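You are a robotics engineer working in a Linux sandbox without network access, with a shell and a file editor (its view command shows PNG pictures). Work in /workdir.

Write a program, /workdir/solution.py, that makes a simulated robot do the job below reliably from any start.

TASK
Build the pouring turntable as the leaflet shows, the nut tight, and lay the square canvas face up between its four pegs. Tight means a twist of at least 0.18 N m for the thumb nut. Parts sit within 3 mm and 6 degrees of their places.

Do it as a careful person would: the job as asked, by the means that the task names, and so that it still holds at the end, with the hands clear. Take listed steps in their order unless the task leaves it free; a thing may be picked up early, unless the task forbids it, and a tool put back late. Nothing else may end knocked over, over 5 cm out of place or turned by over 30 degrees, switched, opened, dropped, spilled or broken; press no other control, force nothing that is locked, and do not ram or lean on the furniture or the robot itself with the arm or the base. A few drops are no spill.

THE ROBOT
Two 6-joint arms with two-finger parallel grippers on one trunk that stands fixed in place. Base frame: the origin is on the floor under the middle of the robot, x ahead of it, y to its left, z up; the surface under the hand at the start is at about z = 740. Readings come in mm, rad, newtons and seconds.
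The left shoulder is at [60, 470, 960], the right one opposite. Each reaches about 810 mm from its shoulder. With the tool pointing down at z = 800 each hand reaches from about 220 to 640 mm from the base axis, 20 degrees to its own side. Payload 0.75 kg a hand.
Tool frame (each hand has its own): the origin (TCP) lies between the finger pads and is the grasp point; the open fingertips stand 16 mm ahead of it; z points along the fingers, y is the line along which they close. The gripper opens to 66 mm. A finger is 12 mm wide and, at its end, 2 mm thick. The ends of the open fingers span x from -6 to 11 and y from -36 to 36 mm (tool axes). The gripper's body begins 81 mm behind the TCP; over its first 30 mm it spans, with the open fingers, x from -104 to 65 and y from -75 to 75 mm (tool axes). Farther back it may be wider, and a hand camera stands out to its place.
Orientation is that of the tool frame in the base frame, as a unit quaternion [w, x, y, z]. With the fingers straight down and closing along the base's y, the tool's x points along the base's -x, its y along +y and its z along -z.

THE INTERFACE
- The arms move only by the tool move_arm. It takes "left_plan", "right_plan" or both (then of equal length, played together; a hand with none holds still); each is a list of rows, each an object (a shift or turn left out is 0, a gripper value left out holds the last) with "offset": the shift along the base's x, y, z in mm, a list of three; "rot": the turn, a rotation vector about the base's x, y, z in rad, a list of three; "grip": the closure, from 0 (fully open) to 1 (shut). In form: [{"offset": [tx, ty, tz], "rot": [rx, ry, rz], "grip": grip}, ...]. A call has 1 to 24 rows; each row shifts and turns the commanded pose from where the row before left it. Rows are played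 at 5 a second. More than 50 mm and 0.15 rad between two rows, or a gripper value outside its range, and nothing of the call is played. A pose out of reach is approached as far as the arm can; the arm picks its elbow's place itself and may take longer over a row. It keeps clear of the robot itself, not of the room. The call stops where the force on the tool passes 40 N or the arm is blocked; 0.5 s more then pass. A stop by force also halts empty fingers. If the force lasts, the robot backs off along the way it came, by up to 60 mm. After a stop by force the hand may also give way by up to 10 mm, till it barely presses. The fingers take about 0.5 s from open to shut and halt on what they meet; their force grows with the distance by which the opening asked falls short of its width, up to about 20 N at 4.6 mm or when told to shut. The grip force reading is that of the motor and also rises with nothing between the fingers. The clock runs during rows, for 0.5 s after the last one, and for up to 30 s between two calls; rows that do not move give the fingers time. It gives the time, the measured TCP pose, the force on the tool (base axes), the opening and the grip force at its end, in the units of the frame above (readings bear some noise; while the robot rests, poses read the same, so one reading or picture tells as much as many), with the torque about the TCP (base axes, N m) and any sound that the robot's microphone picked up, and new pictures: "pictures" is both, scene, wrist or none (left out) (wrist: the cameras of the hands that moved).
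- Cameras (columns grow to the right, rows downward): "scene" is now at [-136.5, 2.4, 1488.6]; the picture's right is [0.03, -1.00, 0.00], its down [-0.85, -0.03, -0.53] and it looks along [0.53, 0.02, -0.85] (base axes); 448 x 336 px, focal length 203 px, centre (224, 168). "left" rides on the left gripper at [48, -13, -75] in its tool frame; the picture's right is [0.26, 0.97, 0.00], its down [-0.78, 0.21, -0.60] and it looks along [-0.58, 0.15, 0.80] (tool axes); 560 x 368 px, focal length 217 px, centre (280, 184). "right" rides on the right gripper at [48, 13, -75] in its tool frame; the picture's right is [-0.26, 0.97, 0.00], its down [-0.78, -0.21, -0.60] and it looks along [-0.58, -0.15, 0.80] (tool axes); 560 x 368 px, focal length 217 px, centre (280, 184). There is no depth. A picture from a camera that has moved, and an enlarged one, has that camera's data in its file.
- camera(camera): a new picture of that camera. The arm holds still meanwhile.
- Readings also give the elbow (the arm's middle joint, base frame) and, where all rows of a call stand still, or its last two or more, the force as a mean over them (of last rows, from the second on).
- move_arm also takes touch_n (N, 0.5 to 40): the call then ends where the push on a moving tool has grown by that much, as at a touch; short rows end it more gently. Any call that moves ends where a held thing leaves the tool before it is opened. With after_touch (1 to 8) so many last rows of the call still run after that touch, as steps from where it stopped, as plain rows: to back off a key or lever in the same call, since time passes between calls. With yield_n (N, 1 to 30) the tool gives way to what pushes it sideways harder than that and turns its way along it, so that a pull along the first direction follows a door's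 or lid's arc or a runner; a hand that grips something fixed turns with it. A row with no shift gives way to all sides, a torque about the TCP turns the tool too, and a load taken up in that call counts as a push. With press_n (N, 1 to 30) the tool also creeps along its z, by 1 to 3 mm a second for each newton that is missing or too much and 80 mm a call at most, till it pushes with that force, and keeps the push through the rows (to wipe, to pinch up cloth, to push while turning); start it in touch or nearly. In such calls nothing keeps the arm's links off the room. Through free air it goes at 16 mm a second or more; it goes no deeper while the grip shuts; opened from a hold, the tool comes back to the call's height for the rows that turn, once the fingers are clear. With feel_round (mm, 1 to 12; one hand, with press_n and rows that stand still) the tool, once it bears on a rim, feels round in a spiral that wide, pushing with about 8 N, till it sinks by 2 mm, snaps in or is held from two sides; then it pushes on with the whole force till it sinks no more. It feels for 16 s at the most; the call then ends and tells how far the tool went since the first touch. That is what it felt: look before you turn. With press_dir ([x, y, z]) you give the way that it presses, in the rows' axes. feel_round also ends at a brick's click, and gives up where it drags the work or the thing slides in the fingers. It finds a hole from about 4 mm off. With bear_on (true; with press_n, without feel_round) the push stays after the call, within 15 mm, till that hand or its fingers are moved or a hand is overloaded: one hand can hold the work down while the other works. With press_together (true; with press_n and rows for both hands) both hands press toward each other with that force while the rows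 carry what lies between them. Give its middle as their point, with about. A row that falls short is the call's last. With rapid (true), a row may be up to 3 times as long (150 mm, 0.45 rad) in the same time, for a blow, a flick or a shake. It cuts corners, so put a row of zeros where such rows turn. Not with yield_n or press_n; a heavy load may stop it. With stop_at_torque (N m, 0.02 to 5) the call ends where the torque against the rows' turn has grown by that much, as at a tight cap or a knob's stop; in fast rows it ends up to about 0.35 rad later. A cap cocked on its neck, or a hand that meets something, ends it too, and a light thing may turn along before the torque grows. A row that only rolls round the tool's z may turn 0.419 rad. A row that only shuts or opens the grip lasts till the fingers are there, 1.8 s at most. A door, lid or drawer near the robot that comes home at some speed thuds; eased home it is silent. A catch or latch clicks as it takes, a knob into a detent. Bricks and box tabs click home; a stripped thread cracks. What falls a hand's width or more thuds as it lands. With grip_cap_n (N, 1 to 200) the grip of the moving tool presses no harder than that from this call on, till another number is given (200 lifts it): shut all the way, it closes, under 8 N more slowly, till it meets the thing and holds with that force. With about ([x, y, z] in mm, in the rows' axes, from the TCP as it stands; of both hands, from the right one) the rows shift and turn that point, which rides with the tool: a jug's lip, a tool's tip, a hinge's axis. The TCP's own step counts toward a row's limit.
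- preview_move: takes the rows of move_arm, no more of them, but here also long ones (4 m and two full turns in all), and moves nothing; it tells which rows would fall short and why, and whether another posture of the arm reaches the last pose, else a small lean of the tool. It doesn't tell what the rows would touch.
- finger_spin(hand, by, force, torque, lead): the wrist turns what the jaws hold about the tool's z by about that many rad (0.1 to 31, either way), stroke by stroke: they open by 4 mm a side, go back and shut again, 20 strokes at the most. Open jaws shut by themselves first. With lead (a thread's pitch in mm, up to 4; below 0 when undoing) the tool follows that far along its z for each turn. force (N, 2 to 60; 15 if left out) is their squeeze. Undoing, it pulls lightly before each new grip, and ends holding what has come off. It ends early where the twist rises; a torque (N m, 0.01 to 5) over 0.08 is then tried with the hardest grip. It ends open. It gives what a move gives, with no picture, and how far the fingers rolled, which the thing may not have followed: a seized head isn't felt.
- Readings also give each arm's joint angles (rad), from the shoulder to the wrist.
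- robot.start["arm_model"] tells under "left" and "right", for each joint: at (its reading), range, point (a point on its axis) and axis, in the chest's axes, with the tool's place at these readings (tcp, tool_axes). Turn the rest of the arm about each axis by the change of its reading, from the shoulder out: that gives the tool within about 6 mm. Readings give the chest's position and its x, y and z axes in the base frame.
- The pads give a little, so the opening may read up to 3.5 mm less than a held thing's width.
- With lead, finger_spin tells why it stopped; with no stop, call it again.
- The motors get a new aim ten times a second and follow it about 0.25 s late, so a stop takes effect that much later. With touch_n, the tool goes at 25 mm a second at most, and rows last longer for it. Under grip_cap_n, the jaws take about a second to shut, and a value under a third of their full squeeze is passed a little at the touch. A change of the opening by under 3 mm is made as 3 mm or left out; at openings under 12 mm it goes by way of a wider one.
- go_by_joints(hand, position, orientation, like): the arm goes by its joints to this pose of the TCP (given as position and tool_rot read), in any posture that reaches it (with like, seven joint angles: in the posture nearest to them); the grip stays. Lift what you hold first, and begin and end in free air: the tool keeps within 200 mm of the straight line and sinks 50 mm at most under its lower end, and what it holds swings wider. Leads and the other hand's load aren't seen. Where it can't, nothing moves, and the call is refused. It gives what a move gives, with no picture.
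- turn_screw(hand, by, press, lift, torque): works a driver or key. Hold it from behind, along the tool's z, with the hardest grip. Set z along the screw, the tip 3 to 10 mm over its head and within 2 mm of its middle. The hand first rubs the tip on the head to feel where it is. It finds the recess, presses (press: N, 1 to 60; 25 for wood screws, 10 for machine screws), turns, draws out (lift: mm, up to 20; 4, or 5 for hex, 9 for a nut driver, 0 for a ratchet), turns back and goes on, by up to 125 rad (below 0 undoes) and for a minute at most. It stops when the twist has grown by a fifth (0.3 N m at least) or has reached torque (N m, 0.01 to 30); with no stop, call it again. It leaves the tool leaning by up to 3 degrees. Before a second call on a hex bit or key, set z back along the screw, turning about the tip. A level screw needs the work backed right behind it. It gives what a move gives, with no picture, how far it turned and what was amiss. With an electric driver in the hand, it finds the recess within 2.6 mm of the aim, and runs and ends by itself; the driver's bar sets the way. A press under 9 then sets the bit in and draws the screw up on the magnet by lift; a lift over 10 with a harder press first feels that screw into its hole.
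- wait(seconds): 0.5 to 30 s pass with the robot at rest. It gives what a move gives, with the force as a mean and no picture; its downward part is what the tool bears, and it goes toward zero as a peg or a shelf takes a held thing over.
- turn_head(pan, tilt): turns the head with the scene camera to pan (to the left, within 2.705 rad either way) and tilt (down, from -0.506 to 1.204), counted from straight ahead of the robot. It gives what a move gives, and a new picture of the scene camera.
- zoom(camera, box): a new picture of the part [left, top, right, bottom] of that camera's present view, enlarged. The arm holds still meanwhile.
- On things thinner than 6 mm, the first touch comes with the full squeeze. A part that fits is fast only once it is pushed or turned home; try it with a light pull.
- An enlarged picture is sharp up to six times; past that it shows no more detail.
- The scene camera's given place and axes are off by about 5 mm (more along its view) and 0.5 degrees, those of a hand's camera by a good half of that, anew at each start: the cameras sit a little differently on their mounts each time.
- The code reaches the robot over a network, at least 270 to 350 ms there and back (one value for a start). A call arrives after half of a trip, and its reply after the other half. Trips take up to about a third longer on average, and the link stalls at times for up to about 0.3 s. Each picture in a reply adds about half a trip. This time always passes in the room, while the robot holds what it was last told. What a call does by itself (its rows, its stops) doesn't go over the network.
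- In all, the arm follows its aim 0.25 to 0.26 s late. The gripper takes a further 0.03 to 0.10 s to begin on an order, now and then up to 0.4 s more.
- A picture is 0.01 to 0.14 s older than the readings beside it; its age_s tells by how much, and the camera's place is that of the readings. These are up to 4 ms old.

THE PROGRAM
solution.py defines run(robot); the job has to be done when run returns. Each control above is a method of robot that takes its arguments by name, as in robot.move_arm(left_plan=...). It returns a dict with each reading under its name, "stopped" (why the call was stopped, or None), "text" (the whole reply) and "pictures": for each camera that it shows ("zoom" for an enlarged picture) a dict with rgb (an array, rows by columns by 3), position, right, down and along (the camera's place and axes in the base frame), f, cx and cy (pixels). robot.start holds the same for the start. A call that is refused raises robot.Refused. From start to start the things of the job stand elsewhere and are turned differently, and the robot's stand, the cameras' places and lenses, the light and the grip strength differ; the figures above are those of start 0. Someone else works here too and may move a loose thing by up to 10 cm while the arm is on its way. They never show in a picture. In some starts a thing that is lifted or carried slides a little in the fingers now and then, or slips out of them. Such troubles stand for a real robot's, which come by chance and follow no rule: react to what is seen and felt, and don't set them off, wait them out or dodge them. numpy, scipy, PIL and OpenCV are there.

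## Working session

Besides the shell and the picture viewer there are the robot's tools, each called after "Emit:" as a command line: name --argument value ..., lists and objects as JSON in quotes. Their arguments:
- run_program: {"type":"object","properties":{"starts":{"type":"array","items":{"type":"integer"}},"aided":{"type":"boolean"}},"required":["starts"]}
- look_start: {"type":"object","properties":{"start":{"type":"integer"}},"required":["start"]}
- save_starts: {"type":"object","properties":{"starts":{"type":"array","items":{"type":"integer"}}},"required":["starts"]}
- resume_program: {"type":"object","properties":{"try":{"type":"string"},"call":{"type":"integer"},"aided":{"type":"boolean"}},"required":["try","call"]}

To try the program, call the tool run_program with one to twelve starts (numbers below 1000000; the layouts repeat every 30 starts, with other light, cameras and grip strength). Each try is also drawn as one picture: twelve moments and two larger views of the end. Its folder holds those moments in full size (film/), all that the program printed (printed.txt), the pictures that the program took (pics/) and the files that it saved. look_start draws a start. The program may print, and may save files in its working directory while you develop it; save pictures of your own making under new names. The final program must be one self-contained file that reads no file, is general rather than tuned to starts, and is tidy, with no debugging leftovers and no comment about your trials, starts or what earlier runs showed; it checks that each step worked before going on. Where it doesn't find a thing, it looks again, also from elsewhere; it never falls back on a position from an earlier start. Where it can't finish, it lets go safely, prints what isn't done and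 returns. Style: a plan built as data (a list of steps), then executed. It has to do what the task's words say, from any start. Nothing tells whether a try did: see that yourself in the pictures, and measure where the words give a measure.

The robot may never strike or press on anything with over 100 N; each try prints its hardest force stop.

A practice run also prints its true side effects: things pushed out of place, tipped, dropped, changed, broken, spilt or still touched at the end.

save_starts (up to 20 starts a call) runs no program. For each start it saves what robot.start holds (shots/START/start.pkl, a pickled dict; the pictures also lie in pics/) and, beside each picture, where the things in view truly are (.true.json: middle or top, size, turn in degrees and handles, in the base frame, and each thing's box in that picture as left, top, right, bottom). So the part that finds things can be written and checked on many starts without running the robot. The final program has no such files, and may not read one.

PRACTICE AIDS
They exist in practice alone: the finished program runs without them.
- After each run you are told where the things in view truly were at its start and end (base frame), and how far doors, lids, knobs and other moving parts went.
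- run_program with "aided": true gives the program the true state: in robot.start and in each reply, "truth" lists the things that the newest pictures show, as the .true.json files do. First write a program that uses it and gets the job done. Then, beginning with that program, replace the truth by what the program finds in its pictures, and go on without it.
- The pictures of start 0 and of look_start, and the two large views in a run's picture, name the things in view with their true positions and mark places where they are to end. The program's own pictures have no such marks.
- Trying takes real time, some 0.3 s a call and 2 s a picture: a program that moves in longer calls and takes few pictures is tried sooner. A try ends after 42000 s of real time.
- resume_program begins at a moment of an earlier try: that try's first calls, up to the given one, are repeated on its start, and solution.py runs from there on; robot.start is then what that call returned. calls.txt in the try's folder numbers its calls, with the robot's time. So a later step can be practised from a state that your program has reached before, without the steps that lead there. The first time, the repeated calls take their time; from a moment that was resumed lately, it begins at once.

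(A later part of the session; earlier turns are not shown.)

```bash
cd /workdir && cat src/85_skills.py
```

```text
# ---------------------------------------------------------------- working

NUT_TORQUE = 0.25                       # N m
STROKES, STROKE = 30, 2.75              # how many at the most; how far the wrist rolls to either side


class Builder:
    """The robot's skills at this bench."""

    def __init__(self, robot):
        self.robot, self.bench = robot, Bench(robot)
        self.world = self.bench.world
        self.threaded = False       # whether the nut's thread has taken on the stud

    # ------------------------------------------------------------ checking

    def see(self, hand, *things, close_up=False, covered=()):
        """Looks at things, twice if need be, and fails if one is not where it should be.

        The hub and the foot, and any hidden part of the turntable, may fail so long as another part is made out.
        Those given as covered may fail if they are mostly hidden.
        """
        for holder in self.bench.hands:
            if holder.held in things:
                self.check_grip(holder)
                pads = inverse(holder.held.local) @ pose(t=PAD)
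                self.world.loosen(holder.held, [0.3, 0, 0.3, 0.003, 0.01, 0.003], pads)
        things = covered + things
        wanted = list(dict.fromkeys(one for thing in things for one in (thing.root, thing)))
        views = []
        for zoomed in (close_up, not close_up):
            matches = self.bench.look(hand, *wanted, close_up=zoomed)
            views.append(self.bench.view)
            made_out = {thing.root for thing, match in matches.items() if match}
            excused = lambda thing: (matches[thing].seen < 0.4 and (thing in covered or thing.root in made_out)
                                     or thing.name in ("hub", "foot") and thing.root in made_out)
            lost = [thing for thing in things if not (matches[thing] or excused(thing))]
            if not lost:
                return matches
        for thing in lost:
            if thing.parent is None or (thing.name in ("peg", "nut") and thing.root is not thing):
                self.bench.decoys.append((thing.name, thing.pose))
                rolled = thing.parent is None and self.bench.stop_rolling(hand, thing)
                self.bench.lose(thing)
                self.bench.discover([] if rolled else views, thing)
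        raise Trouble(f"the {lost[0].name} is not where it should be")

    @staticmethod
    def grips(hand):
        return -5 < hand.arm.gap - GRIPS[hand.held.name].width < 2

    def check_grip(self, hand):
        if not self.grips(hand):
            raise Trouble(f"the {hand.held.name} is not in the fingers")

    def gauge(self, hand, thing, seat, yaws):
        """How high a thing stands in its seat, by a close look at it; None if it is not there."""
        keyed, middle = bool(thing.shape.period), shift(z=thing.shape.face[2] / 2)
        spread = [0.3, 0.3, 2, 0.02 + 0.05 * keyed, 0.02 + 0.03 * keyed, 0.05 * keyed]
        guesses = [seat.place @ shift(z=z) @ turn_z(yaw) for z in np.arange(0, seat.depth + 2, 3) for yaw in yaws]
        doubt = [3, 3, 5, 0.03 + 0.05 * keyed, 0.03 + 0.03 * keyed, 0.1 * keyed]
        self.world.put(thing, seat.base, guesses[0], doubt, middle)
        try:
            self.see(hand, seat.base)
            self.bench.look(hand, thing, close_up=True)
        finally:
            self.bench.forget(thing)
        scores = []
        for guess in guesses:
            self.world.put(thing, seat.base, guess, spread, middle)
            match = self.world.fit(self.bench.view, thing, spread, commit=False)
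            scores.append(match.score * bool(match))
        if max(scores) < 0.45:
            dlog('   gauge', thing.name, np.array(scores[:12]), 'NONE', tr(thing.name))
            self.bench.forget(thing)
            return None
        self.world.put(thing, seat.base, guesses[np.argmax(np.array(scores) > max(scores) - 0.025)], spread, middle)
        self.world.fit(self.bench.view, thing, spread)
        dlog('   gauge', thing.name, np.array(scores[:12]), seat.miss(thing), _err(thing))
        return seat.miss(thing)[2]

    def find_in_seat(self, name, seat):
        """After a mishap: how high a part that was lost, or was let go there, stands in its seat; else None."""
        suspects = [thing for thing in self.bench.all(name) if not thing.known or apart(thing.pose, seat.pose) < 10]
        thing = max(suspects, key=lambda thing: thing.known, default=None)
        if thing is None or any(hand.held for hand in self.bench.hands):
            return None
        self.world.put(thing, seat.base, seat.place, np.zeros(6))
        try:
            hand = self.bench.watch([thing], 110 + thing.shape.radius, self.bench.hands)
        finally:
            self.bench.forget(thing)
        height = self.gauge(hand, thing, seat, np.arange(0, thing.shape.period, 0.1) if thing.shape.period else [0])
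        if height is None:
            self.bench.discover([self.bench.view], thing)
            if thing.known and apart(thing.pose, seat.pose) < 3 and tilt(thing.pose) < 0.2:
                self.world.hand_over(thing, seat.base)
                return seat.miss(thing)[2]
        return height

    # ------------------------------------------------------------ taking and putting

    def approach(self, hand, thing, hold, gap, way=UP):
        """Brings the open hand down to a hold on a thing, by sight."""
        goal = lambda height: pose(t=height * way) @ thing.pose @ hold
        self.bench.make_way(hand)
        self.bench.travel(hand, goal(40), gap)
        self.see(hand, thing)
        hand.hover(goal(32))
        hand.go(goal(11))
        hand.hover(goal(8))
        self.see(hand, covered=(thing,))
        self.bench.suspects.add(thing)
        *aside, sunk = hand.settle(goal(0))
        dlog('   left', np.r_[aside, sunk])
        if math.hypot(*aside) > 3 or sunk < -2.5:
            raise Trouble(f"the {hand.side} hand does not get to the {thing.name}")

    def slip_in(self, hand, thing, hold, gap):
        """Brings the open hand to a hold on a thing from the side, by sight."""
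        goal = lambda distance: backed_off(thing.pose @ hold, distance)
        self.bench.travel(hand, shift(z=25) @ goal(55), gap)
        self.see(hand, thing)
        hand.go(goal(48))
        hand.hover(goal(42))
        self.see(hand, thing)
        self.bench.suspects.add(thing)
        hand.go(goal(4))
        hand.hover(goal(0))

    def seize(self, move):
        """Grips a thing from above."""
        hand, thing = move.hand, move.thing
        self.approach(hand, thing, move.hold, GRIPS[thing.name].opening, move.way)
        if thing.name == "washer" and not self.bench.is_on_rib(thing.pose):
            hand.touch_down()
        off = apply(inverse(hand.tool.pose), apply(thing.pose @ move.hold, PAD)) - PAD
        self.grasp(move, shift(off[0], 0, off[2]), [0.8, 0.25, 0.6, 0.01, 0.03, 0.01])

    def pick(self, move):
        self.seize(move)
        move.hand.rise(35, move.way)
        self.check_grip(move.hand)

    def grasp(self, move, off, spread, askew=0):
        """Shuts the fingers on a thing; askew is how much wider than itself it may at first hold them."""
        hand, thing = move.hand, move.thing
        hand.set_gap(0)
        if not -5 < hand.arm.gap - GRIPS[thing.name].width < 2 + askew:
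            hand.set_gap(max(hand.arm.gap + 10, GRIPS[thing.name].opening))
            raise Trouble(f"the {thing.name} is not between the fingers")
        hand.held, hand.hold = thing, move.hold
        self.world.put(thing, hand.tool, off @ inverse(move.hold), spread, move.hold @ pose(t=PAD))

    def aim(self, hand, seat):
        """Gives the tool's pose, as a function of the height at which the held thing is over its seat."""
        thing = hand.held
        cost, turn = plan_put(hand, thing, inverse(thing.local), seat, hand.arm.q)
        if math.isinf(cost):
            raise Trouble(f"the {thing.name} cannot be put down as it is held")
        return lambda height: shift(z=height) @ seat.pose @ turn @ inverse(thing.local)

    def lower(self, hand, seat, glide):
        """Lowers the held thing into its seat step by step; False if it meets something on the way.

        glide is the upward force that the arm's friction shows on a free way down.
        """
        offset = lambda: seat.pose[:3, 3] - hand.held.pose[:3, 3]
        heights = [-offset()[2]]
        dlog('   lower', round(glide))
        while heights[-1] > seat.drop + 0.6:
            inside = heights[-1] < seat.depth - 4
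            hand.trim(offset() * (0.3 if inside else 0.8), min(heights[-1] - seat.drop + 0.5, 5 if inside else 2.5))
            heights.append(-offset()[2])
            LOG[-1] += f' | {heights[-1]:.1f} e{np.linalg.norm(offset()[:2]):.1f} F{hand.arm.force[2]:.0f}'
            stuck = lambda steps, progress: len(heights) > steps and heights[-1 - steps] - heights[-1] < progress
            if hand.arm.force[2] > glide + (2 if stuck(1, 0.3) else 4.5) or stuck(5, 2):
                return heights[-1] < seat.home
        return True

    def insert(self, hand, seat, tries=4):
        """Carries the held thing to its seat and lowers it in."""
        thing, goal = hand.held, self.aim(hand, seat)
        both = [thing] if seat.base is None else [seat.base, thing]
        self.bench.make_way(hand)
        self.bench.travel(hand, goal(seat.depth + 30))
        for again in range(tries):
            if again:
                hand.rise(seat.depth + 30 - seat.miss(thing)[2])
            self.see(hand, *both, close_up=True)
            if np.linalg.norm(step_between(hand.tool.pose, goal(0))[3:]) > 0.2:     # it sits askew in the fingers
                dlog('   askew', step_between(hand.tool.pose, goal(0)))
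                goal = self.aim(hand, seat)
                self.bench.travel(hand, goal(seat.depth + 30))
                self.see(hand, *both, close_up=True)
            hand.go(goal(seat.depth + 12))
            glide = max(hand.arm.force[2], 1.0)
            hand.hover(goal(seat.depth + 10))
            self.see(hand, *both, close_up=True)
            hand.settle(goal(seat.depth + 3), 0.6)
            went_in = self.lower(hand, seat, glide)
            if not went_in and seat.base is not None:
                hand.feel_in()
                dlog('   felt', seat.miss(thing))
                went_in = self.lower(hand, seat, glide)
            self.bench.let_spin(0.02)
            if went_in and seat.push:
                went_in = self.has_entered(hand, seat)
                if went_in and self.push_home(hand, seat, goal(0), seat.push) < 3.5:
                    return
            if went_in:
                self.see(hand, *both)
                *aside, height = seat.miss(thing)
                dlog('   miss', seat.miss(thing))
                caught = height < seat.depth - 1 or seat.base is None
                if height < seat.home + 0.5 and math.hypot(*aside) < (3 if caught else 1.3):
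                    return
        raise Trouble(f"the {thing.name} does not go into its place")

    def has_entered(self, hand, seat):
        """Whether the held peg has begun to go in, rather than tipped the turntable by standing on the rim."""
        self.world.loosen(self.bench["hub"], [0, 0, 0.5, 0.04, 0.04, 0])
        try:
            self.see(hand, seat.base, hand.held)
            dlog('   entered', seat.miss(hand.held), 'tilt %.2f rotor %.3f' % (tilt(inverse(seat.pose) @ hand.held.pose), tilt(seat.pose)))
            return seat.miss(hand.held)[2] < seat.depth - 2.5 and tilt(inverse(seat.pose) @ hand.held.pose) < 0.2
        finally:
            self.bench.level_turntable()

    def push_home(self, hand, seat, goal, force):
        """Pushes a part into a tight seat, following the seat as it gives; gives how far it stays out."""
        given = seat.pose @ seat.give
        short = hand.push(given @ inverse(seat.pose) @ goal, -force * given[:3, 2])
        self.bench.level_turntable()
        return short

    def seat_in(self, thing, seat):
        """Takes a thing to be right in its seat, turned as it is."""
        keyed = bool(thing.shape.period)
        turn = turn_z(keyed * heading(inverse(seat.pose) @ thing.pose))
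        if seat.base is None:
            self.world.put(thing, None, shift(*seat.miss(thing)[:2] @ seat.place[:2, :2].T) @ seat.place @ turn,
                           [3, 3, 0.3, 0.003, 0.003, 0.03 * keyed])
        else:
            self.world.put(thing, seat.base, seat.place @ turn, [0.2, 0.2, 2, 0.004, 0.004, 0.02 * keyed])

    def let_go(self, hand, seat):
        thing = hand.held
        hand.arm.relax()
        hand.set_gap(GRIPS[thing.name].opening)
        hand.held = None
        self.seat_in(thing, seat)

    def is_down(self, hand, thing, seat):
        """Whether a part lies right down in its seat."""
        height = self.gauge(hand, thing, seat, [heading(inverse(seat.pose) @ thing.pose) * bool(thing.shape.period)])
        if height is not None and height < 2:
            self.world.pin(thing, 2, seat.place[2, 3], 0.15)
            return True
        return False

    def put(self, hand, seat):
        """Puts the held thing into its seat, and checks from above that it lies there."""
        thing = hand.held
        self.insert(hand, seat)
        self.let_go(hand, seat)
        hand.rise(seat.depth + 25)
        if seat.base is None:
            self.see(hand, thing)
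        else:
            self.confirm(hand, thing, seat)

    def confirm(self, hand, thing, seat):
        """Makes sure that a part lies right down in its seat."""
        if not self.is_down(hand, thing, seat):
            height = self.find_in_seat(thing.name, seat)
            if height is None or height > seat.depth - 2:
                raise Trouble(f"the {thing.name} did not stay in its place")
            if height > 2:
                self.press_down(self.bench.occupant(thing.name, seat), seat)

    def press_down(self, thing, seat):
        """Pushes down a part that hangs in its seat, with a fingertip on either side of its middle."""
        dlog('press down')
        self.seat_in(thing, seat)
        room, gap, over = Room(self.world), 16, shift(z=seat.depth + 4)
        hold = tool_pose((0, 0, thing.shape.face[2] + 4))
        _, turn, hand = min((easiest(hand, room, hand.cloud(gap), seat.pose @ over, ALL_ROUND, hold) + (hand,)
                             for hand in self.bench.hands), key=lambda plan: plan[0])
        self.approach(hand, seat.base, seat.place @ over @ turn @ hold, gap)
        if seat.push:
            self.push_home(hand, seat, seat.pose @ turn @ hold, 1.3 * seat.push)
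        else:
            hand.feel_in()
            self.bench.let_spin(0.05)
        hand.rise(seat.depth + 25)
        hand.set_gap(40)
        if not self.is_down(hand, thing, seat):
            raise Trouble(f"the {thing.name} is not right down")

    def take(self, name, seat, leans=LEANS):
        """Gets a thing of this name into a hand so that it can go into its seat; gives that hand."""
< truncated lines 303-326 >
...    if move:
                dlog('move', name, move.hand.side, round(move.cost, 2), 'lean', round(lean_of(move.hold), 2))
                self.pick(move)
                return move.hand
            if limit > BARELY:
                break
            if not (self.drag_out(thing, seat) or self.relay(thing, seat, leans)):
                limit = 3 * BARELY
        raise Trouble(f"the {name} cannot be brought to its place")

    def pass_over(self, giver, seat, leans):
        """Holds a tipped part upright for the other hand, which takes it from above; gives that hand."""
        thing, taker = giver.held, self.bench.other(giver)
        _, meeting = plan_meeting(self.bench, giver, thing, giver.hold, seat, leans)
        if meeting is None:
            raise Trouble(f"the {thing.name} cannot be passed to the other hand")
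        self.see(giver, thing)
        self.bench.make_way(giver)
        self.bench.travel(giver, meeting @ inverse(thing.local))
        giver.hover(meeting @ inverse(thing.local))
        giver.gripper.makes_way = False
        move = plan_move(self.bench, thing, thing.pose, seat, leans, turns_beside(thing, giver.hold), 2 * BARELY)
        if move is None:
            raise Trouble(f"the {thing.name} cannot be taken over")
        dlog('pass', meeting[:3, 3], giver.arm.q, round(move.cost, 2))
        self.seize(move)
        giver.held = None
        giver.arm.relax()
        giver.set_gap(GRIPS[thing.name].opening)
        giver.go(giver.tool.pose @ shift(z=-45))
        giver.gripper.makes_way = True
        self.bench.park(giver)
        self.check_grip(taker)
        return taker

    def drag_out(self, arm, seat):
        """Draws a cross arm that has no room for a grip round it to a better place, if it can."""
        drag = arm.shape.period and plan_drag(self.bench, arm, seat)
        if not drag:
            return False
        hand, hold, way = drag
        dlog('drag', hand.side, way)
        self.approach(hand, arm, shift(z=3) @ hold, 0)
        start = hand.tool.pose
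        hand.nudge((0, 0, -4))
        hand.go(pose(t=way) @ hand.tool.pose, speed=5, **LIGHT_PRESS)
        hand.arm.relax()
        arm.local = pose(t=(hand.tool.pose[:3, 3] - start[:3, 3]) * (1, 1, 0)) @ arm.local
        self.world.loosen(arm, [4, 4, 0, 0, 0, 0.15])
        hand.rise(45)
        self.see(hand, arm)
        return True

    def relay(self, thing, seat, leans, twice=True):
        """Sets a thing down where it can be gripped anew for its seat, or else for such a place; if it can."""
        useful = []
        for stop in free_seats(self.bench, thing, seat.pose)[:55]:
            if plan_move(self.bench, thing, stop.pose, seat, leans):
                useful.append(stop)
                if move := plan_move(self.bench, thing, thing.pose, stop):
                    dlog('relay', move.hand.side, stop.pose[:2, 3], twice)
                    self.pick(move)
                    self.put(move.hand, stop)
                    return True
        return twice and bool(useful) and self.relay(thing, useful[0], LEANS, twice=False)

    # ------------------------------------------------------------ the steps' skills

    def find_parts(self):
        self.bench.survey()
        if not self.bench["foot"].known:
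            raise Trouble("no foot is to be found")

    def mount(self, name, seat):
        height = self.find_in_seat(name, seat)
        thing = self.bench.occupant(name, seat)
        if height is None:
            self.put(self.take(name, seat), seat)
        elif height > (2 if thing.shape.period else seat.depth - 2):
            self.world.hand_over(thing, None)
            self.put(self.take(name, seat), seat)
        elif height > 2:
            self.press_down(thing, seat)

    def slide_foot(self, name, seat):
        """Slides the foot by its hub to where both hands can work on it."""
        foot, hub = seat.base, self.bench[name]
        for _ in range(3):
            shove = plan_shove(self.bench)
            if shove is None:
                return
            hand, hold, way = shove
            dlog('shove', hand.side, way)
            self.approach(hand, hub, hold, GRIPS[name].opening)
            start = hand.tool.pose
            try:
                hand.set_gap(0)
                hand.haul(pose(t=way) @ start)
            finally:
                hand.arm.relax()
                foot.local = pose(t=(hand.tool.pose[:3, 3] - start[:3, 3]) * (1, 1, 0)) @ foot.local
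                self.world.loosen(foot, [4, 4, 0, 0, 0, 0])
                hand.set_gap(GRIPS[name].width)     # the hub, which rides up a little, slides down again
                hand.arm.relax()
                hand.set_gap(hand.OPEN)
            hand.rise(45)
            self.see(hand, foot, hub)
            self.confirm(hand, hub, seat)

    def set_on_stud(self, name, seat):
        """Sets the nut on the tip of the stud. If it slides down instead of resting on the thread, it is turned over."""
        nut, start = self.bench[name], seat.place @ shift(z=seat.depth - 1)
        height = self.find_in_seat(name, seat)
        for _ in range(3):
            if height is not None and (self.threaded or height > 3.3):
                self.threaded = True
                return
            if height is not None:
                flipped = nut.pose @ shift(z=nut.shape.height) @ turn_y(math.pi)
                self.world.put(nut, None, flipped, [2, 2, 1, 0.01, 0.01, 0])
            self.threaded = False
            hand = self.take(name, seat, UPRIGHT)
            self.insert(hand, Seat(seat.base, start, depth=3, home=2.8, drop=-1), tries=1)
            self.let_go(hand, Seat(seat.base, start))
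            hand.rise(35)
            height = self.gauge(hand, nut, seat, [0])
            if height is None:
                raise Trouble("the nut does not stay on the stud")
        raise Trouble("the nut's thread does not take")

    def tighten(self, name, seat):
        """Screws the nut tight with one hand, while the other keeps the turntable still."""
        nut = self.bench[name]
        move, (arm, hold) = plan_tightening(self.bench)
        hand, helper = move.hand, self.bench.other(move.hand)
        dlog('tighten', hand.side, round(move.cost, 2))
        self.approach(helper, arm, hold, BRACE_GAP)
        helper.set_gap(GRIPS[arm.name].width + 8)
        helper.gripper.makes_way = False
        self.approach(hand, nut, move.hold, GRIPS[name].opening)
        twist = self.spin_tight(hand, nut, seat)
        hand.rise(35)
        if not self.is_down(hand, nut, seat):
            raise Trouble("the nut is not right down")
        print(f"The nut is tight at {twist:.2f} N m.")
        helper.gripper.makes_way = True
        helper.arm.relax()
        helper.set_gap(BRACE_GAP)
        self.bench.park(hand)
        helper.rise(40)
        self.bench.level_turntable()
        arms = [self.bench[name] for name in ARMS]
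        self.see(self.bench.watch(arms, 220, [helper]), *arms)
        self.bench.park(helper)

    def spin_tight(self, hand, nut, seat):
        """Turns the nut stroke by stroke till it takes the full twist; gives that twist."""
        (_, hold), = holds(nut, UPRIGHT)
        frictions = []
        for _ in range(STROKES):
            if seat.miss(hand.tool)[2] < 21:
                hand.rise(6)
            hand.roll(-STROKE)
            frictions.append(abs(hand.arm.twist))
            self.see(hand, nut, close_up=True)
            dlog('   nut', seat.miss(nut), tr('nut', 'hub', 'blue arm'), 'tool', seat.miss(hand.tool), 'friction %.2f' % frictions[-1])
            goal = pose(t=nut.pose[:3, 3]) @ turn_z(heading(hand.tool.pose @ inverse(hold))) @ hold
            hand.hover(shift(z=np.clip(hand.tool.pose[2, 3] - goal[2, 3], 1, 10)) @ goal, 2)
            hand.settle(goal, 0.6)
            height = seat.miss(nut)[2]
            twist = self.stroke(hand, height > 3, min(np.median(frictions), 0.2))
            hand.arm.relax()
            hand.set_gap(GRIPS["nut"].opening + 4)
            self.world.put(nut, seat.base, seat.place @ shift(z=max(0, height - 0.4)), [0.2, 0.2, 1, 0.005, 0.005, 0])
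            self.bench.let_spin(0.05)
            if twist >= NUT_TORQUE:
                return twist
        raise Trouble("the nut does not get tight")

    @staticmethod
    def stroke(hand, runs_free, friction):
        """Grips the nut and turns it till the wrist is at its end or the nut is tight.

        A nut that runs free is turned in one go and kept down on its thread, else part by part.
        Gives the lesser of the last two twists that the wrist bore beyond its own friction.
        """
        hand.set_gap(0)
        twists, part, options = [0, 0], *((2 * STROKE, LIGHT_PRESS) if runs_free else (0.42, {}))
        dlog('   stroke', hand.arm.gap, 'tool', hand.tool.pose[:3, 3])
        while hand.arm.gap > GRIPS["nut"].width - 5:
            if hand.arm.q[5] > STROKE - 0.1 or min(twists[-2:]) >= NUT_TORQUE:
                return min(twists[-2:])
            if hand.roll(min(STROKE, hand.arm.q[5] + (0.14 if twists[-1] > 0.6 * NUT_TORQUE else part)), **options):
                break
            twists.append(hand.arm.twist - friction)
            LOG[-1] += f' | {twists[-1]:.2f} g{hand.arm.gap} z{hand.tool.pose[2,3]:.1f}'
        raise Trouble("the nut is not between the fingers")

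    def take_canvas(self, seat):
        """Slips a hand over the canvas's edge and lifts it, with the other hand ready to watch its seat."""
        canvas = self.bench["canvas"]
        move, start = plan_canvas_move(self.bench, seat)
        hand = move.hand
        dlog('canvas', hand.side, round(move.cost, 2), start[:3, 3], start[:3, 2])
        self.slip_in(hand, canvas, start, hand.OPEN)
        level = shift(z=CANVAS_LIFT) @ canvas.pose @ move.hold
        self.bench.canvas_way = level, canvas.pose @ start
        self.grasp(move, np.eye(4), [3, 0.5, 4, 0.04, 0.06, 0.04], askew=15)
        hand.go(level, speed=6)
        self.check_grip(hand)
        return hand

    def lay_canvas(self, name, seat):
        """Lowers the canvas between the pegs, as seen by both hands' cameras, and draws the hand out from under it."""
        canvas, pegs = self.bench[name], self.bench.all("peg")
        height = self.find_in_seat(name, seat)
        if height is not None and height < 2 and seat.twist(canvas) < 0.07:
            return
        if height is not None:
            self.world.hand_over(canvas, None)
        if not canvas.known:
            raise Trouble("no canvas is to be found")
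        hand = next((hand for hand in self.bench.hands if hand.held), None) or plan_canvas_move(self.bench, seat)[0].hand
        watcher = self.bench.watch(pegs, 250, [self.bench.other(hand)])
        watcher.gripper.makes_way = False
        self.see(watcher, seat.base, *pegs, close_up=True)
        if not hand.held:
            hand = self.take_canvas(seat)
        goal = self.aim(hand, seat)
        self.bench.travel(hand, goal(seat.depth + 25))
        for height in (seat.depth + 20, seat.depth + 6, seat.depth + 4, 8, 2):
            self.see(watcher, canvas, close_up=True, covered=(seat.base,))
            self.see(hand, canvas, covered=(seat.base,))
            dlog('   canvas', seat.miss(canvas), round(tilt(canvas.pose), 3), round(seat.twist(canvas), 3), hand.arm.force, tr('canvas'))
            hand.hover(goal(height), 1.5)
        hand.nudge((0, 0, -3))
        self.see(watcher, canvas, close_up=True, covered=(seat.base,))
        dlog('   canvas', seat.miss(canvas), round(tilt(canvas.pose), 3), round(seat.twist(canvas), 3), hand.arm.force, tr('canvas'))
        self.let_go(hand, seat)
        self.world.loosen(canvas, [1, 1, 0, 0.01, 0.01, 0.02])
        hand.go(backed_off(hand.tool.pose, 50))
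        self.bench.park(hand)
        if not self.is_down(watcher, canvas, seat) or seat.twist(canvas) > 0.07:
            raise Trouble("the canvas is not right down")
        dlog('   canvas', seat.miss(canvas), round(tilt(canvas.pose), 3), round(seat.twist(canvas), 3), tr('canvas'))
        watcher.gripper.makes_way = True
        self.bench.park(watcher)

    # ------------------------------------------------------------ after a mishap

    def set_down(self, hand):
        """Puts the part that a hand holds on the bare table, by touch."""
        thing = hand.held
        self.world.put(thing, hand.tool, inverse(hand.hold), np.zeros(6))
        stops = free_seats(self.bench, thing, hand.tool.pose)
        if lean_of(hand.hold) > 1:
            rest = tool_pose((0, 0, thing.shape.radius)) @ thing.local
            stops = [Seat(None, stop.place @ rest, turns=[pose()]) for stop in stops]
        stop = next((stop for stop in stops if plan_put(hand, thing, inverse(thing.local), stop)[0] < BARELY), None)
        if stop is None:
            raise Trouble(f"there is no place to put the {thing.name} down")
        goal = self.aim(hand, stop)
        self.bench.travel(hand, goal(70))
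        hand.go(goal(20 + 0.3 * thing.shape.radius))
        self.lower(hand, stop, max(hand.arm.force[2], 1.0))
        self.let_go(hand, stop)
        hand.withdraw()
        self.bench.lose(thing)

    def put_canvas_back(self, hand):
        """Takes the canvas back by the way it came."""
        level, start = self.bench.canvas_way
        self.bench.travel(hand, level)
        hand.go(start, speed=6)
        hand.arm.relax()
        hand.set_gap(hand.OPEN)
        self.bench.lose(hand.held)
        hand.held = None
        hand.go(backed_off(start, 55))

    def is_caught(self, thing):
        """Whether this is the nut on its stud or a peg in its hole, so that lifting it might lift the turntable."""
        x, y, z = apply(inverse(self.bench["hub"].pose), thing.pose[:3, 3])
        return (thing.name == "nut" and math.hypot(x, y) < 4 and z < SHAPES["hub"].height + 3.5
                or thing.name == "peg" and abs(math.hypot(x, y) - HOLE_REACH) < 7 and 15 < z < 36)

    def clear_hands(self, keep=""):
        """Takes both hands out of the work. They put down what they hold, unless it is the part to keep."""
        for hand in self.bench.hands:
            hand.mishaps.append(hand.tool.pose)
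            hand.arm.relax()
            if hand.held and (hand.arm.gap < 3 or self.is_caught(hand.held)):
                self.bench.lose(hand.held)
                hand.held = None
            if not hand.held and hand.squeezing and hand.arm.gap >= 3:
                hand.set_gap(hand.arm.gap + 15)
            hand.withdraw()
            hand.gripper.makes_way = True
        self.bench.level_turntable()
        for hand in self.bench.hands:
            if hand.held and not (hand.held.name == keep and self.grips(hand)):
                self.bench.make_way(hand)
                (self.put_canvas_back if hand.held.name == "canvas" else self.set_down)(hand)
        for hand in self.bench.hands:
            self.bench.park(hand)
```

```bash
cd /workdir && sed -n 298,332p src/85_skills.py; cat src/90_plan.py; cat src/60_hand.py
```

```text
        if not self.is_down(hand, thing, seat):
            raise Trouble(f"the {thing.name} is not right down")

    def take(self, name, seat, leans=LEANS):
        """Gets a thing of this name into a hand so that it can go into its seat; gives that hand."""
        hand = next((hand for hand in self.bench.hands if hand.held), None) or self.take_up(name, seat, leans)
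        if hand.held.name != name:
            raise Trouble(f"the {hand.side} hand still holds the {hand.held.name}")
        return self.pass_over(hand, seat, leans) if lean_of(hand.hold) > 1 else hand

    def take_up(self, name, seat, leans):
        """Lifts the loose thing of this name that is easiest to bring to the seat; gives the hand."""
        examined, limit = [], BARELY
        for _ in range(6):
            loose = [thing for thing in self.bench.all(name) if thing.known and thing.parent is None]
            if not loose:
                raise Trouble(f"no {name} is to be found")
            loose = list(filter(self.bench.is_on_turntable, loose)) or loose
            moves = [plan_move(self.bench, thing, thing.pose, seat, leans, limit=limit) for thing in loose]
            move = min(filter(None, moves), key=lambda move: move.cost + 3 * tilt(move.thing.pose), default=None)
            thing = move.thing if move else loose[0]
            may_be_tipped = name in TOPPLERS and not self.bench.in_block(thing) or self.bench.doubted.get(thing)
            if (may_be_tipped or not move and name in SMALL_PARTS) and thing not in examined:
                examined.append(thing)
                self.bench.examine(thing)
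                continue
            if not move and tilt(thing.pose) > 0.4:
                move = plan_righting(self.bench, thing, seat, leans)
            if move:
                dlog('move', name, move.hand.side, round(move.cost, 2), 'lean', round(lean_of(move.hold), 2))
                self.pick(move)
                return move.hand
            if limit > BARELY:
                break
            if not (self.drag_out(thing, seat) or self.relay(thing, seat, leans)):


# ---------------------------------------------------------------- the job

@dataclass
class Step:
    """One step of the job; if it places a part, with the part that bears it and its seat there."""
    what: str
    skill: object
    part: str = ""
    base: str = ""
    seat: Seat = None

    def seat_on(self, bench):
        return replace(self.seat, base=bench[self.base])

    def carry_out(self, builder):
        self.skill(builder, *((self.part, self.seat_on(builder.bench)) if self.part else ()))

    def holds(self, bench):
        return not self.part or bench.occupant(self.part, self.seat_on(bench)) is not None


# A push on a cross arm's end tips the hub on its spindle; this is that motion, seen from the end hole.
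TIPPING = shift(-70, 0, -21) @ turn_y(0.095) @ shift(70, 0, 21)

HUB_SEAT = Seat(None, shift(z=41), depth=21, home=14)
NUT_SEAT = Seat(None, shift(z=44), depth=7)

PLAN = [
    Step("find the parts", Builder.find_parts),
    Step("put the thrust bearing on the spindle", Builder.mount, "bearing", "foot",
         Seat(None, shift(z=30), depth=32, home=25)),
    Step("put the hub on the spindle", Builder.mount, "hub", "foot", HUB_SEAT),
    Step("slide the foot within reach of both hands", Builder.slide_foot, "hub", "foot", HUB_SEAT),
    Step("put the blue arm on the stud", Builder.mount, "blue arm", "hub",
         Seat(None, shift(z=28) @ turn_z(0.45), depth=23, home=14, turns=QUARTER_TURNS)),
    Step("put the pink arm across it", Builder.mount, "pink arm", "blue arm",
         Seat(None, turn_z(math.pi / 2), depth=16, home=4, turns=HALF_TURNS)),
    Step("put the washer on the stud", Builder.mount, "washer", "hub",
         Seat(None, shift(z=42), depth=9, home=7, drop=6)),
    Step("set the thumb nut on the stud", Builder.set_on_stud, "nut", "hub", NUT_SEAT),
    Step("screw the thumb nut tight", Builder.tighten, "nut", "hub", NUT_SEAT),
    *[Step(f"put a peg into the {which} hole of the {arm}", Builder.mount, "peg", arm,
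           Seat(None, end @ shift(HOLE_REACH, 0, 2), depth=12, home=6.5, push=18, give=TIPPING))
      for arm in ARMS for which, end in zip(("first", "second"), HALF_TURNS[::-1])],
    Step("lay the canvas between the pegs", Builder.lay_canvas, "canvas", "blue arm",
         Seat(None, shift(z=26), depth=14, turns=QUARTER_TURNS)),
]
TRIES = 6       # for each step


def run(robot):
    builder, mishaps = Builder(robot), (Trouble, robot.Refused, np.linalg.LinAlgError)
    finished, failures, unsure = set(), [0] * len(PLAN), False
    while pending := [n for n, step in enumerate(PLAN) if n not in finished or not step.holds(builder.bench)]:
        n = pending[0]
        if failures[n] == TRIES:
            with contextlib.suppress(*mishaps):
                builder.clear_hands()
            print("Not done:", "; ".join(PLAN[n].what for n in pending))
            return
        try:
            if unsure:
                dlog('== recover')
                builder.clear_hands(keep=PLAN[n].part if failures[n] < 2 or PLAN[n].part == "canvas" else "")
                builder.find_parts()
                unsure = False
                continue
            dlog('==', PLAN[n].what, PLAN[n].part)
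            finished.discard(n)
            PLAN[n].carry_out(builder)
            finished.add(n)
        except mishaps as mishap:
            dlog('!! TROUBLE', mishap)
            print(f"Trying to {PLAN[n].what}: {mishap}.")
            failures[n] += 1
            unsure = True
    print("The turntable is built and the canvas lies on it.")
# ---------------------------------------------------------------- cameras and hands

PAD = np.array([1.8, 0.0, 12.0])    # the middle of the pads' gripping part, in the tool's frame
LIGHT_PRESS = {"press_n": 3, "press_dir": [0, 0, -1]}


class Camera(Frame):
    """A camera, a little off its given mount."""

    SLACK = [4, 4, 1, 0.01, 0.01, 0.02]     # how far a fit to one of its pictures may be off

    def __init__(self, world, robot, name, parent, local, spread):
        super().__init__(world, parent, local, spread)
        self.robot, self.name, self.gains = robot, name, np.ones(3)
        self.wide = View(robot.start["pictures"][name], self)

    def frame_points(self, points, border):
        """The part of the picture that holds these points."""
        pixels, size = self.wide.project(apply(inverse(self.pose), points)), self.wide.size
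        low, high = np.clip(pixels.min(0) - border, 0, size), np.clip(pixels.max(0) + border, 0, size)
        extent = size * min(0.999, max(0.25, *((high - low) / size)))
        corner = np.clip((low + high - extent) / 2, 0, size - extent - 1e-3)
        return np.r_[corner, corner + extent]

    def shoot(self, part=None):
        if part is None:
            reply = self.robot.camera(camera=self.name)
        else:
            reply = self.robot.zoom(camera=self.name, box=part.tolist())
        return self.view_of(next(iter(reply["pictures"].values())))

    def view_of(self, picture):
        self.note(camera_pose(picture))
        view = View(picture, self)
        if self.world.balance(view):
            self.gains = view.gains
        view.gains = self.gains
        return view

    def note(self, given):
        """Takes over the pose that the robot gives with a picture."""
        self.parent.local = given


class HandCamera(Camera):
    """It is placed by the arm's own readings, which are steadier than the pose given with a picture."""

    SLACK = [0] * 6

    def __init__(self, world, robot, arm, tool):
        self.arm, self.last = arm, arm.q
        mount = inverse(arm.kinematics.tool(arm.q)) @ camera_pose(robot.start["pictures"][arm.side])
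        super().__init__(world, robot, arm.side, tool, mount, [3, 3, 3, 0.007, 0.007, 0.007])

    def note(self, given):
        self.world.fade(self.parent, Hand.PLAY, math.exp(-0.03 - np.linalg.norm(self.arm.q - self.last) / 3))
        self.last = self.arm.q


class Hand:
    """An arm with its gripper and camera, handled by the poses that it truly takes."""

    PLAY = [1, 1, 1, 0.003, 0.003, 0.003]    # what the arm's calibration leaves unexplained
    OPEN = 66.0

    def __init__(self, world, robot, side):
        self.world, self.side, self.sign = world, side, 1 if side == "left" else -1
        self.arm = Arm(robot, side)
        self.kinematics = self.arm.kinematics
        self.flange = Flange(world, self.arm)
        self.tool = Frame(world, self.flange, np.eye(4), self.PLAY)
        self.camera = HandCamera(world, robot, self.arm, self.tool)
        self.gripper = Thing(world, "gripper", gripper_shape(self.arm.gap), self.tool)
        self.body, self.squeezing = body_points(side), False
        self.held = self.hold = None
        self.mishaps = []       # the poses in which something went wrong

    def true_pose(self, q):
        return pose(t=self.flange.local[:3]) @ self.kinematics.tool(q + self.flange.local[3:]) @ self.tool.local

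    def joints_for(self, T):
        """The joint readings at which the tool truly has this pose; None if it cannot."""
        q = self.kinematics.solve(pose(t=-self.flange.local[:3]) @ T @ inverse(self.tool.local))
        if q is None:
            return None
        q = q - self.flange.local[3:]
        return q if self.kinematics.margin(q) > 0.02 else None

    def joints_toward(self, T, most=190):
        """As joints_for, but drawn in toward the shoulder as far as is needed, up to most."""
        inward = -turn_z(self.bearing_of(T))[:3, 0]
        for pull in range(0, most + 1, 10):
            q = self.joints_for(pose(t=pull * inward) @ T)
            if q is not None:
                return q
        return None

    def bearing_of(self, T):
        """The direction from the shoulder to a pose, seen from above."""
        x, y = T[:2, 3] - self.kinematics.shoulder[:2]
        return math.atan2(y, x)

    def reach_to(self, T):
        return apart(T, self.kinematics.shoulder)

    def mishaps_near(self, T):
        steps = (step_between(T, other) for other in self.mishaps)
        return sum(np.linalg.norm(step[:3]) < 50 and np.linalg.norm(step[3:]) < 0.4 for step in steps)

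    def cloud(self, gap, load=None):
        """Points on the hand and its load in the tool's frame, each with the room that it needs."""
        points = np.vstack([finger_points(gap), self.body])
        margins = np.minimum(1.2 + 0.07 * (16 - points[:, 2]), 10)
        if load is not None:
            carried = apply(load.local, shape_points(load.shape))
            points, margins = np.vstack([points, carried]), np.r_[margins, np.full(len(carried), 2.0)]
        return points, margins

    def set_gap(self, gap):
        self.squeezing = gap == 0
        if abs(gap - self.arm.gap) > 1:
            self.arm.play([{"grip": float(np.clip(1 - gap / self.OPEN, 0, 1))}, {}])
            self.gripper.shape = gripper_shape(self.arm.gap)

    def follow(self, path, speed=35.0, gap=None, **options):
        """Goes through these joint angles, and makes sure that nothing stopped it."""
        if gap is not None:
            self.set_gap(gap)
        stopped = self.arm.drive(path, speed, **options)
        if stopped:
            raise Trouble(f"the {self.side} hand was stopped: {stopped}")

    def go(self, goal, speed=12.0, **options):
        """Goes straight to a pose."""
        step = step_between(self.tool.pose, goal)
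        count = math.ceil(max(np.linalg.norm(step[:3]) / 20, np.linalg.norm(step[3:]) / 0.1, 1))
        path = [self.joints_toward(stepped(self.tool.pose, n / count * step), 30) for n in range(1, count + 1)]
        if any(q is None for q in path):
            raise Trouble(f"the {self.side} hand does not reach there")
        self.follow(path, speed, **options)

    def rise(self, height, way=UP):
        self.go(pose(t=height * way) @ self.tool.pose)

    def withdraw(self):
        """Takes a hand that is down among the things out: up with a load, else back along its fingers."""
        T = self.tool.pose
        if T[2, 3] < TABLE + 150:
            goal = shift(z=45) @ T if self.held else backed_off(T) if T[2, 2] > -0.6 else T @ shift(z=-50)
            self.nudge(goal[:3, 3] - T[:3, 3])

    def nudge(self, move, turn=(0, 0, 0), speed=8.0):
        """Shifts and turns the tool a little."""
        q = self.arm.q + self.flange.local[3:]
        J = self.kinematics.jacobian(q, self.kinematics.tool(q)[:3, 3])
        weights = np.array([1, 1, 1, 200, 200, 200])
        change = np.linalg.solve((J.T * weights ** 2) @ J + 9 * np.eye(6), (J.T * weights ** 2) @ np.r_[move, turn])
        self.follow([self.arm.q + change], speed)

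    def trim(self, move, sink=0.0):
        """Shifts the fingertips sideways by the wrist alone, which sticks least, while the arm sinks."""
        axis, move = self.tool.pose[:3, 2], np.clip(move[:2], -8, 8)
        move = np.r_[move, -(move @ axis[:2]) / axis[2]]
        stopped = self.arm.play([{"offset": (move - (0, 0, sink)).tolist(),
                                  "rot": (np.cross(axis, move) / Kinematics.HAND).tolist()}])
        if stopped:
            raise Trouble(f"the {self.side} hand was stopped: {stopped}")

    def roll(self, angle, **options):
        """Rolls the last joint alone to this angle; gives the reason if it was stopped."""
        axis = self.arm.command(self.arm.q + self.arm.lead)[:3, 2]
        count = math.ceil(abs(angle - self.arm.q[5]) / 0.14) or 1
        return self.arm.play([{"rot": ((angle - self.arm.q[5]) / count * axis).tolist()}] * count, **options)

    def touch_down(self):
        """Brings the fingertips lightly onto what is just under them."""
        self.arm.play([{}] * 6, **LIGHT_PRESS)

    def feel_in(self):
        """Feels round for the hole under the held thing."""
        self.arm.play([{}], feel_round=3, **LIGHT_PRESS)
        self.arm.relax()

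    def push(self, goal, force):
        """Goes to a pose, pushes there with this force and eases off; gives how far it stayed above the pose."""
        q = self.joints_for(goal)
        if q is None:
            raise Trouble(f"the {self.side} hand cannot push there")
        self.follow([q] + [q + self.arm.lead_for(q, force, PAD)] * 5, speed=4)
        short = self.tool.pose[2, 3] - goal[2, 3]
        dlog('   push', step_between(goal, self.tool.pose)[:3], self.arm.force)
        self.arm.relax()
        return short

    def haul(self, goal):
        """Goes to a pose against a drag, leading by as much as that takes."""
        self.go(goal, speed=8)
        for _ in range(4):
            short = step_between(self.tool.pose, goal)[:3] * (1, 1, 0)
            if np.linalg.norm(short) < 8 or np.linalg.norm(self.arm.force) > 26:
                return
            way = short / np.linalg.norm(short)
            lead = self.arm.lead_for(self.arm.q, min(8, 0.3 * np.linalg.norm(short)) * way, PAD)
            dlog('   haul', short, self.arm.force)
            self.arm.play(self.arm.rows([self.arm.q + self.arm.lead, self.arm.q + self.arm.lead + lead], 6))

    def hover(self, goal, within=2.5):
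        """Corrects the tool's pose with the whole arm, ending on a way down."""
        for _ in range(3):
            error = step_between(self.tool.pose, goal)
            if math.hypot(*error[:2]) < within and -3 < error[2] < 2 and np.linalg.norm(error[3:]) < 0.02:
                return
            self.nudge(error[:3] * 0.9, error[3:])

    def settle(self, goal, within=0.8):
        """Brings the tool down to a goal that is near; gives the shift that is left."""
        for _ in range(8):
            error = step_between(self.tool.pose, goal)[:3]
            if math.hypot(*error[:2]) < within and error[2] > -0.9 or self.arm.force[2] > 11:
                break
            self.trim(0.85 * error, np.clip(-0.8 * error[2], 0, 4))
        return step_between(self.tool.pose, goal)[:3]
```

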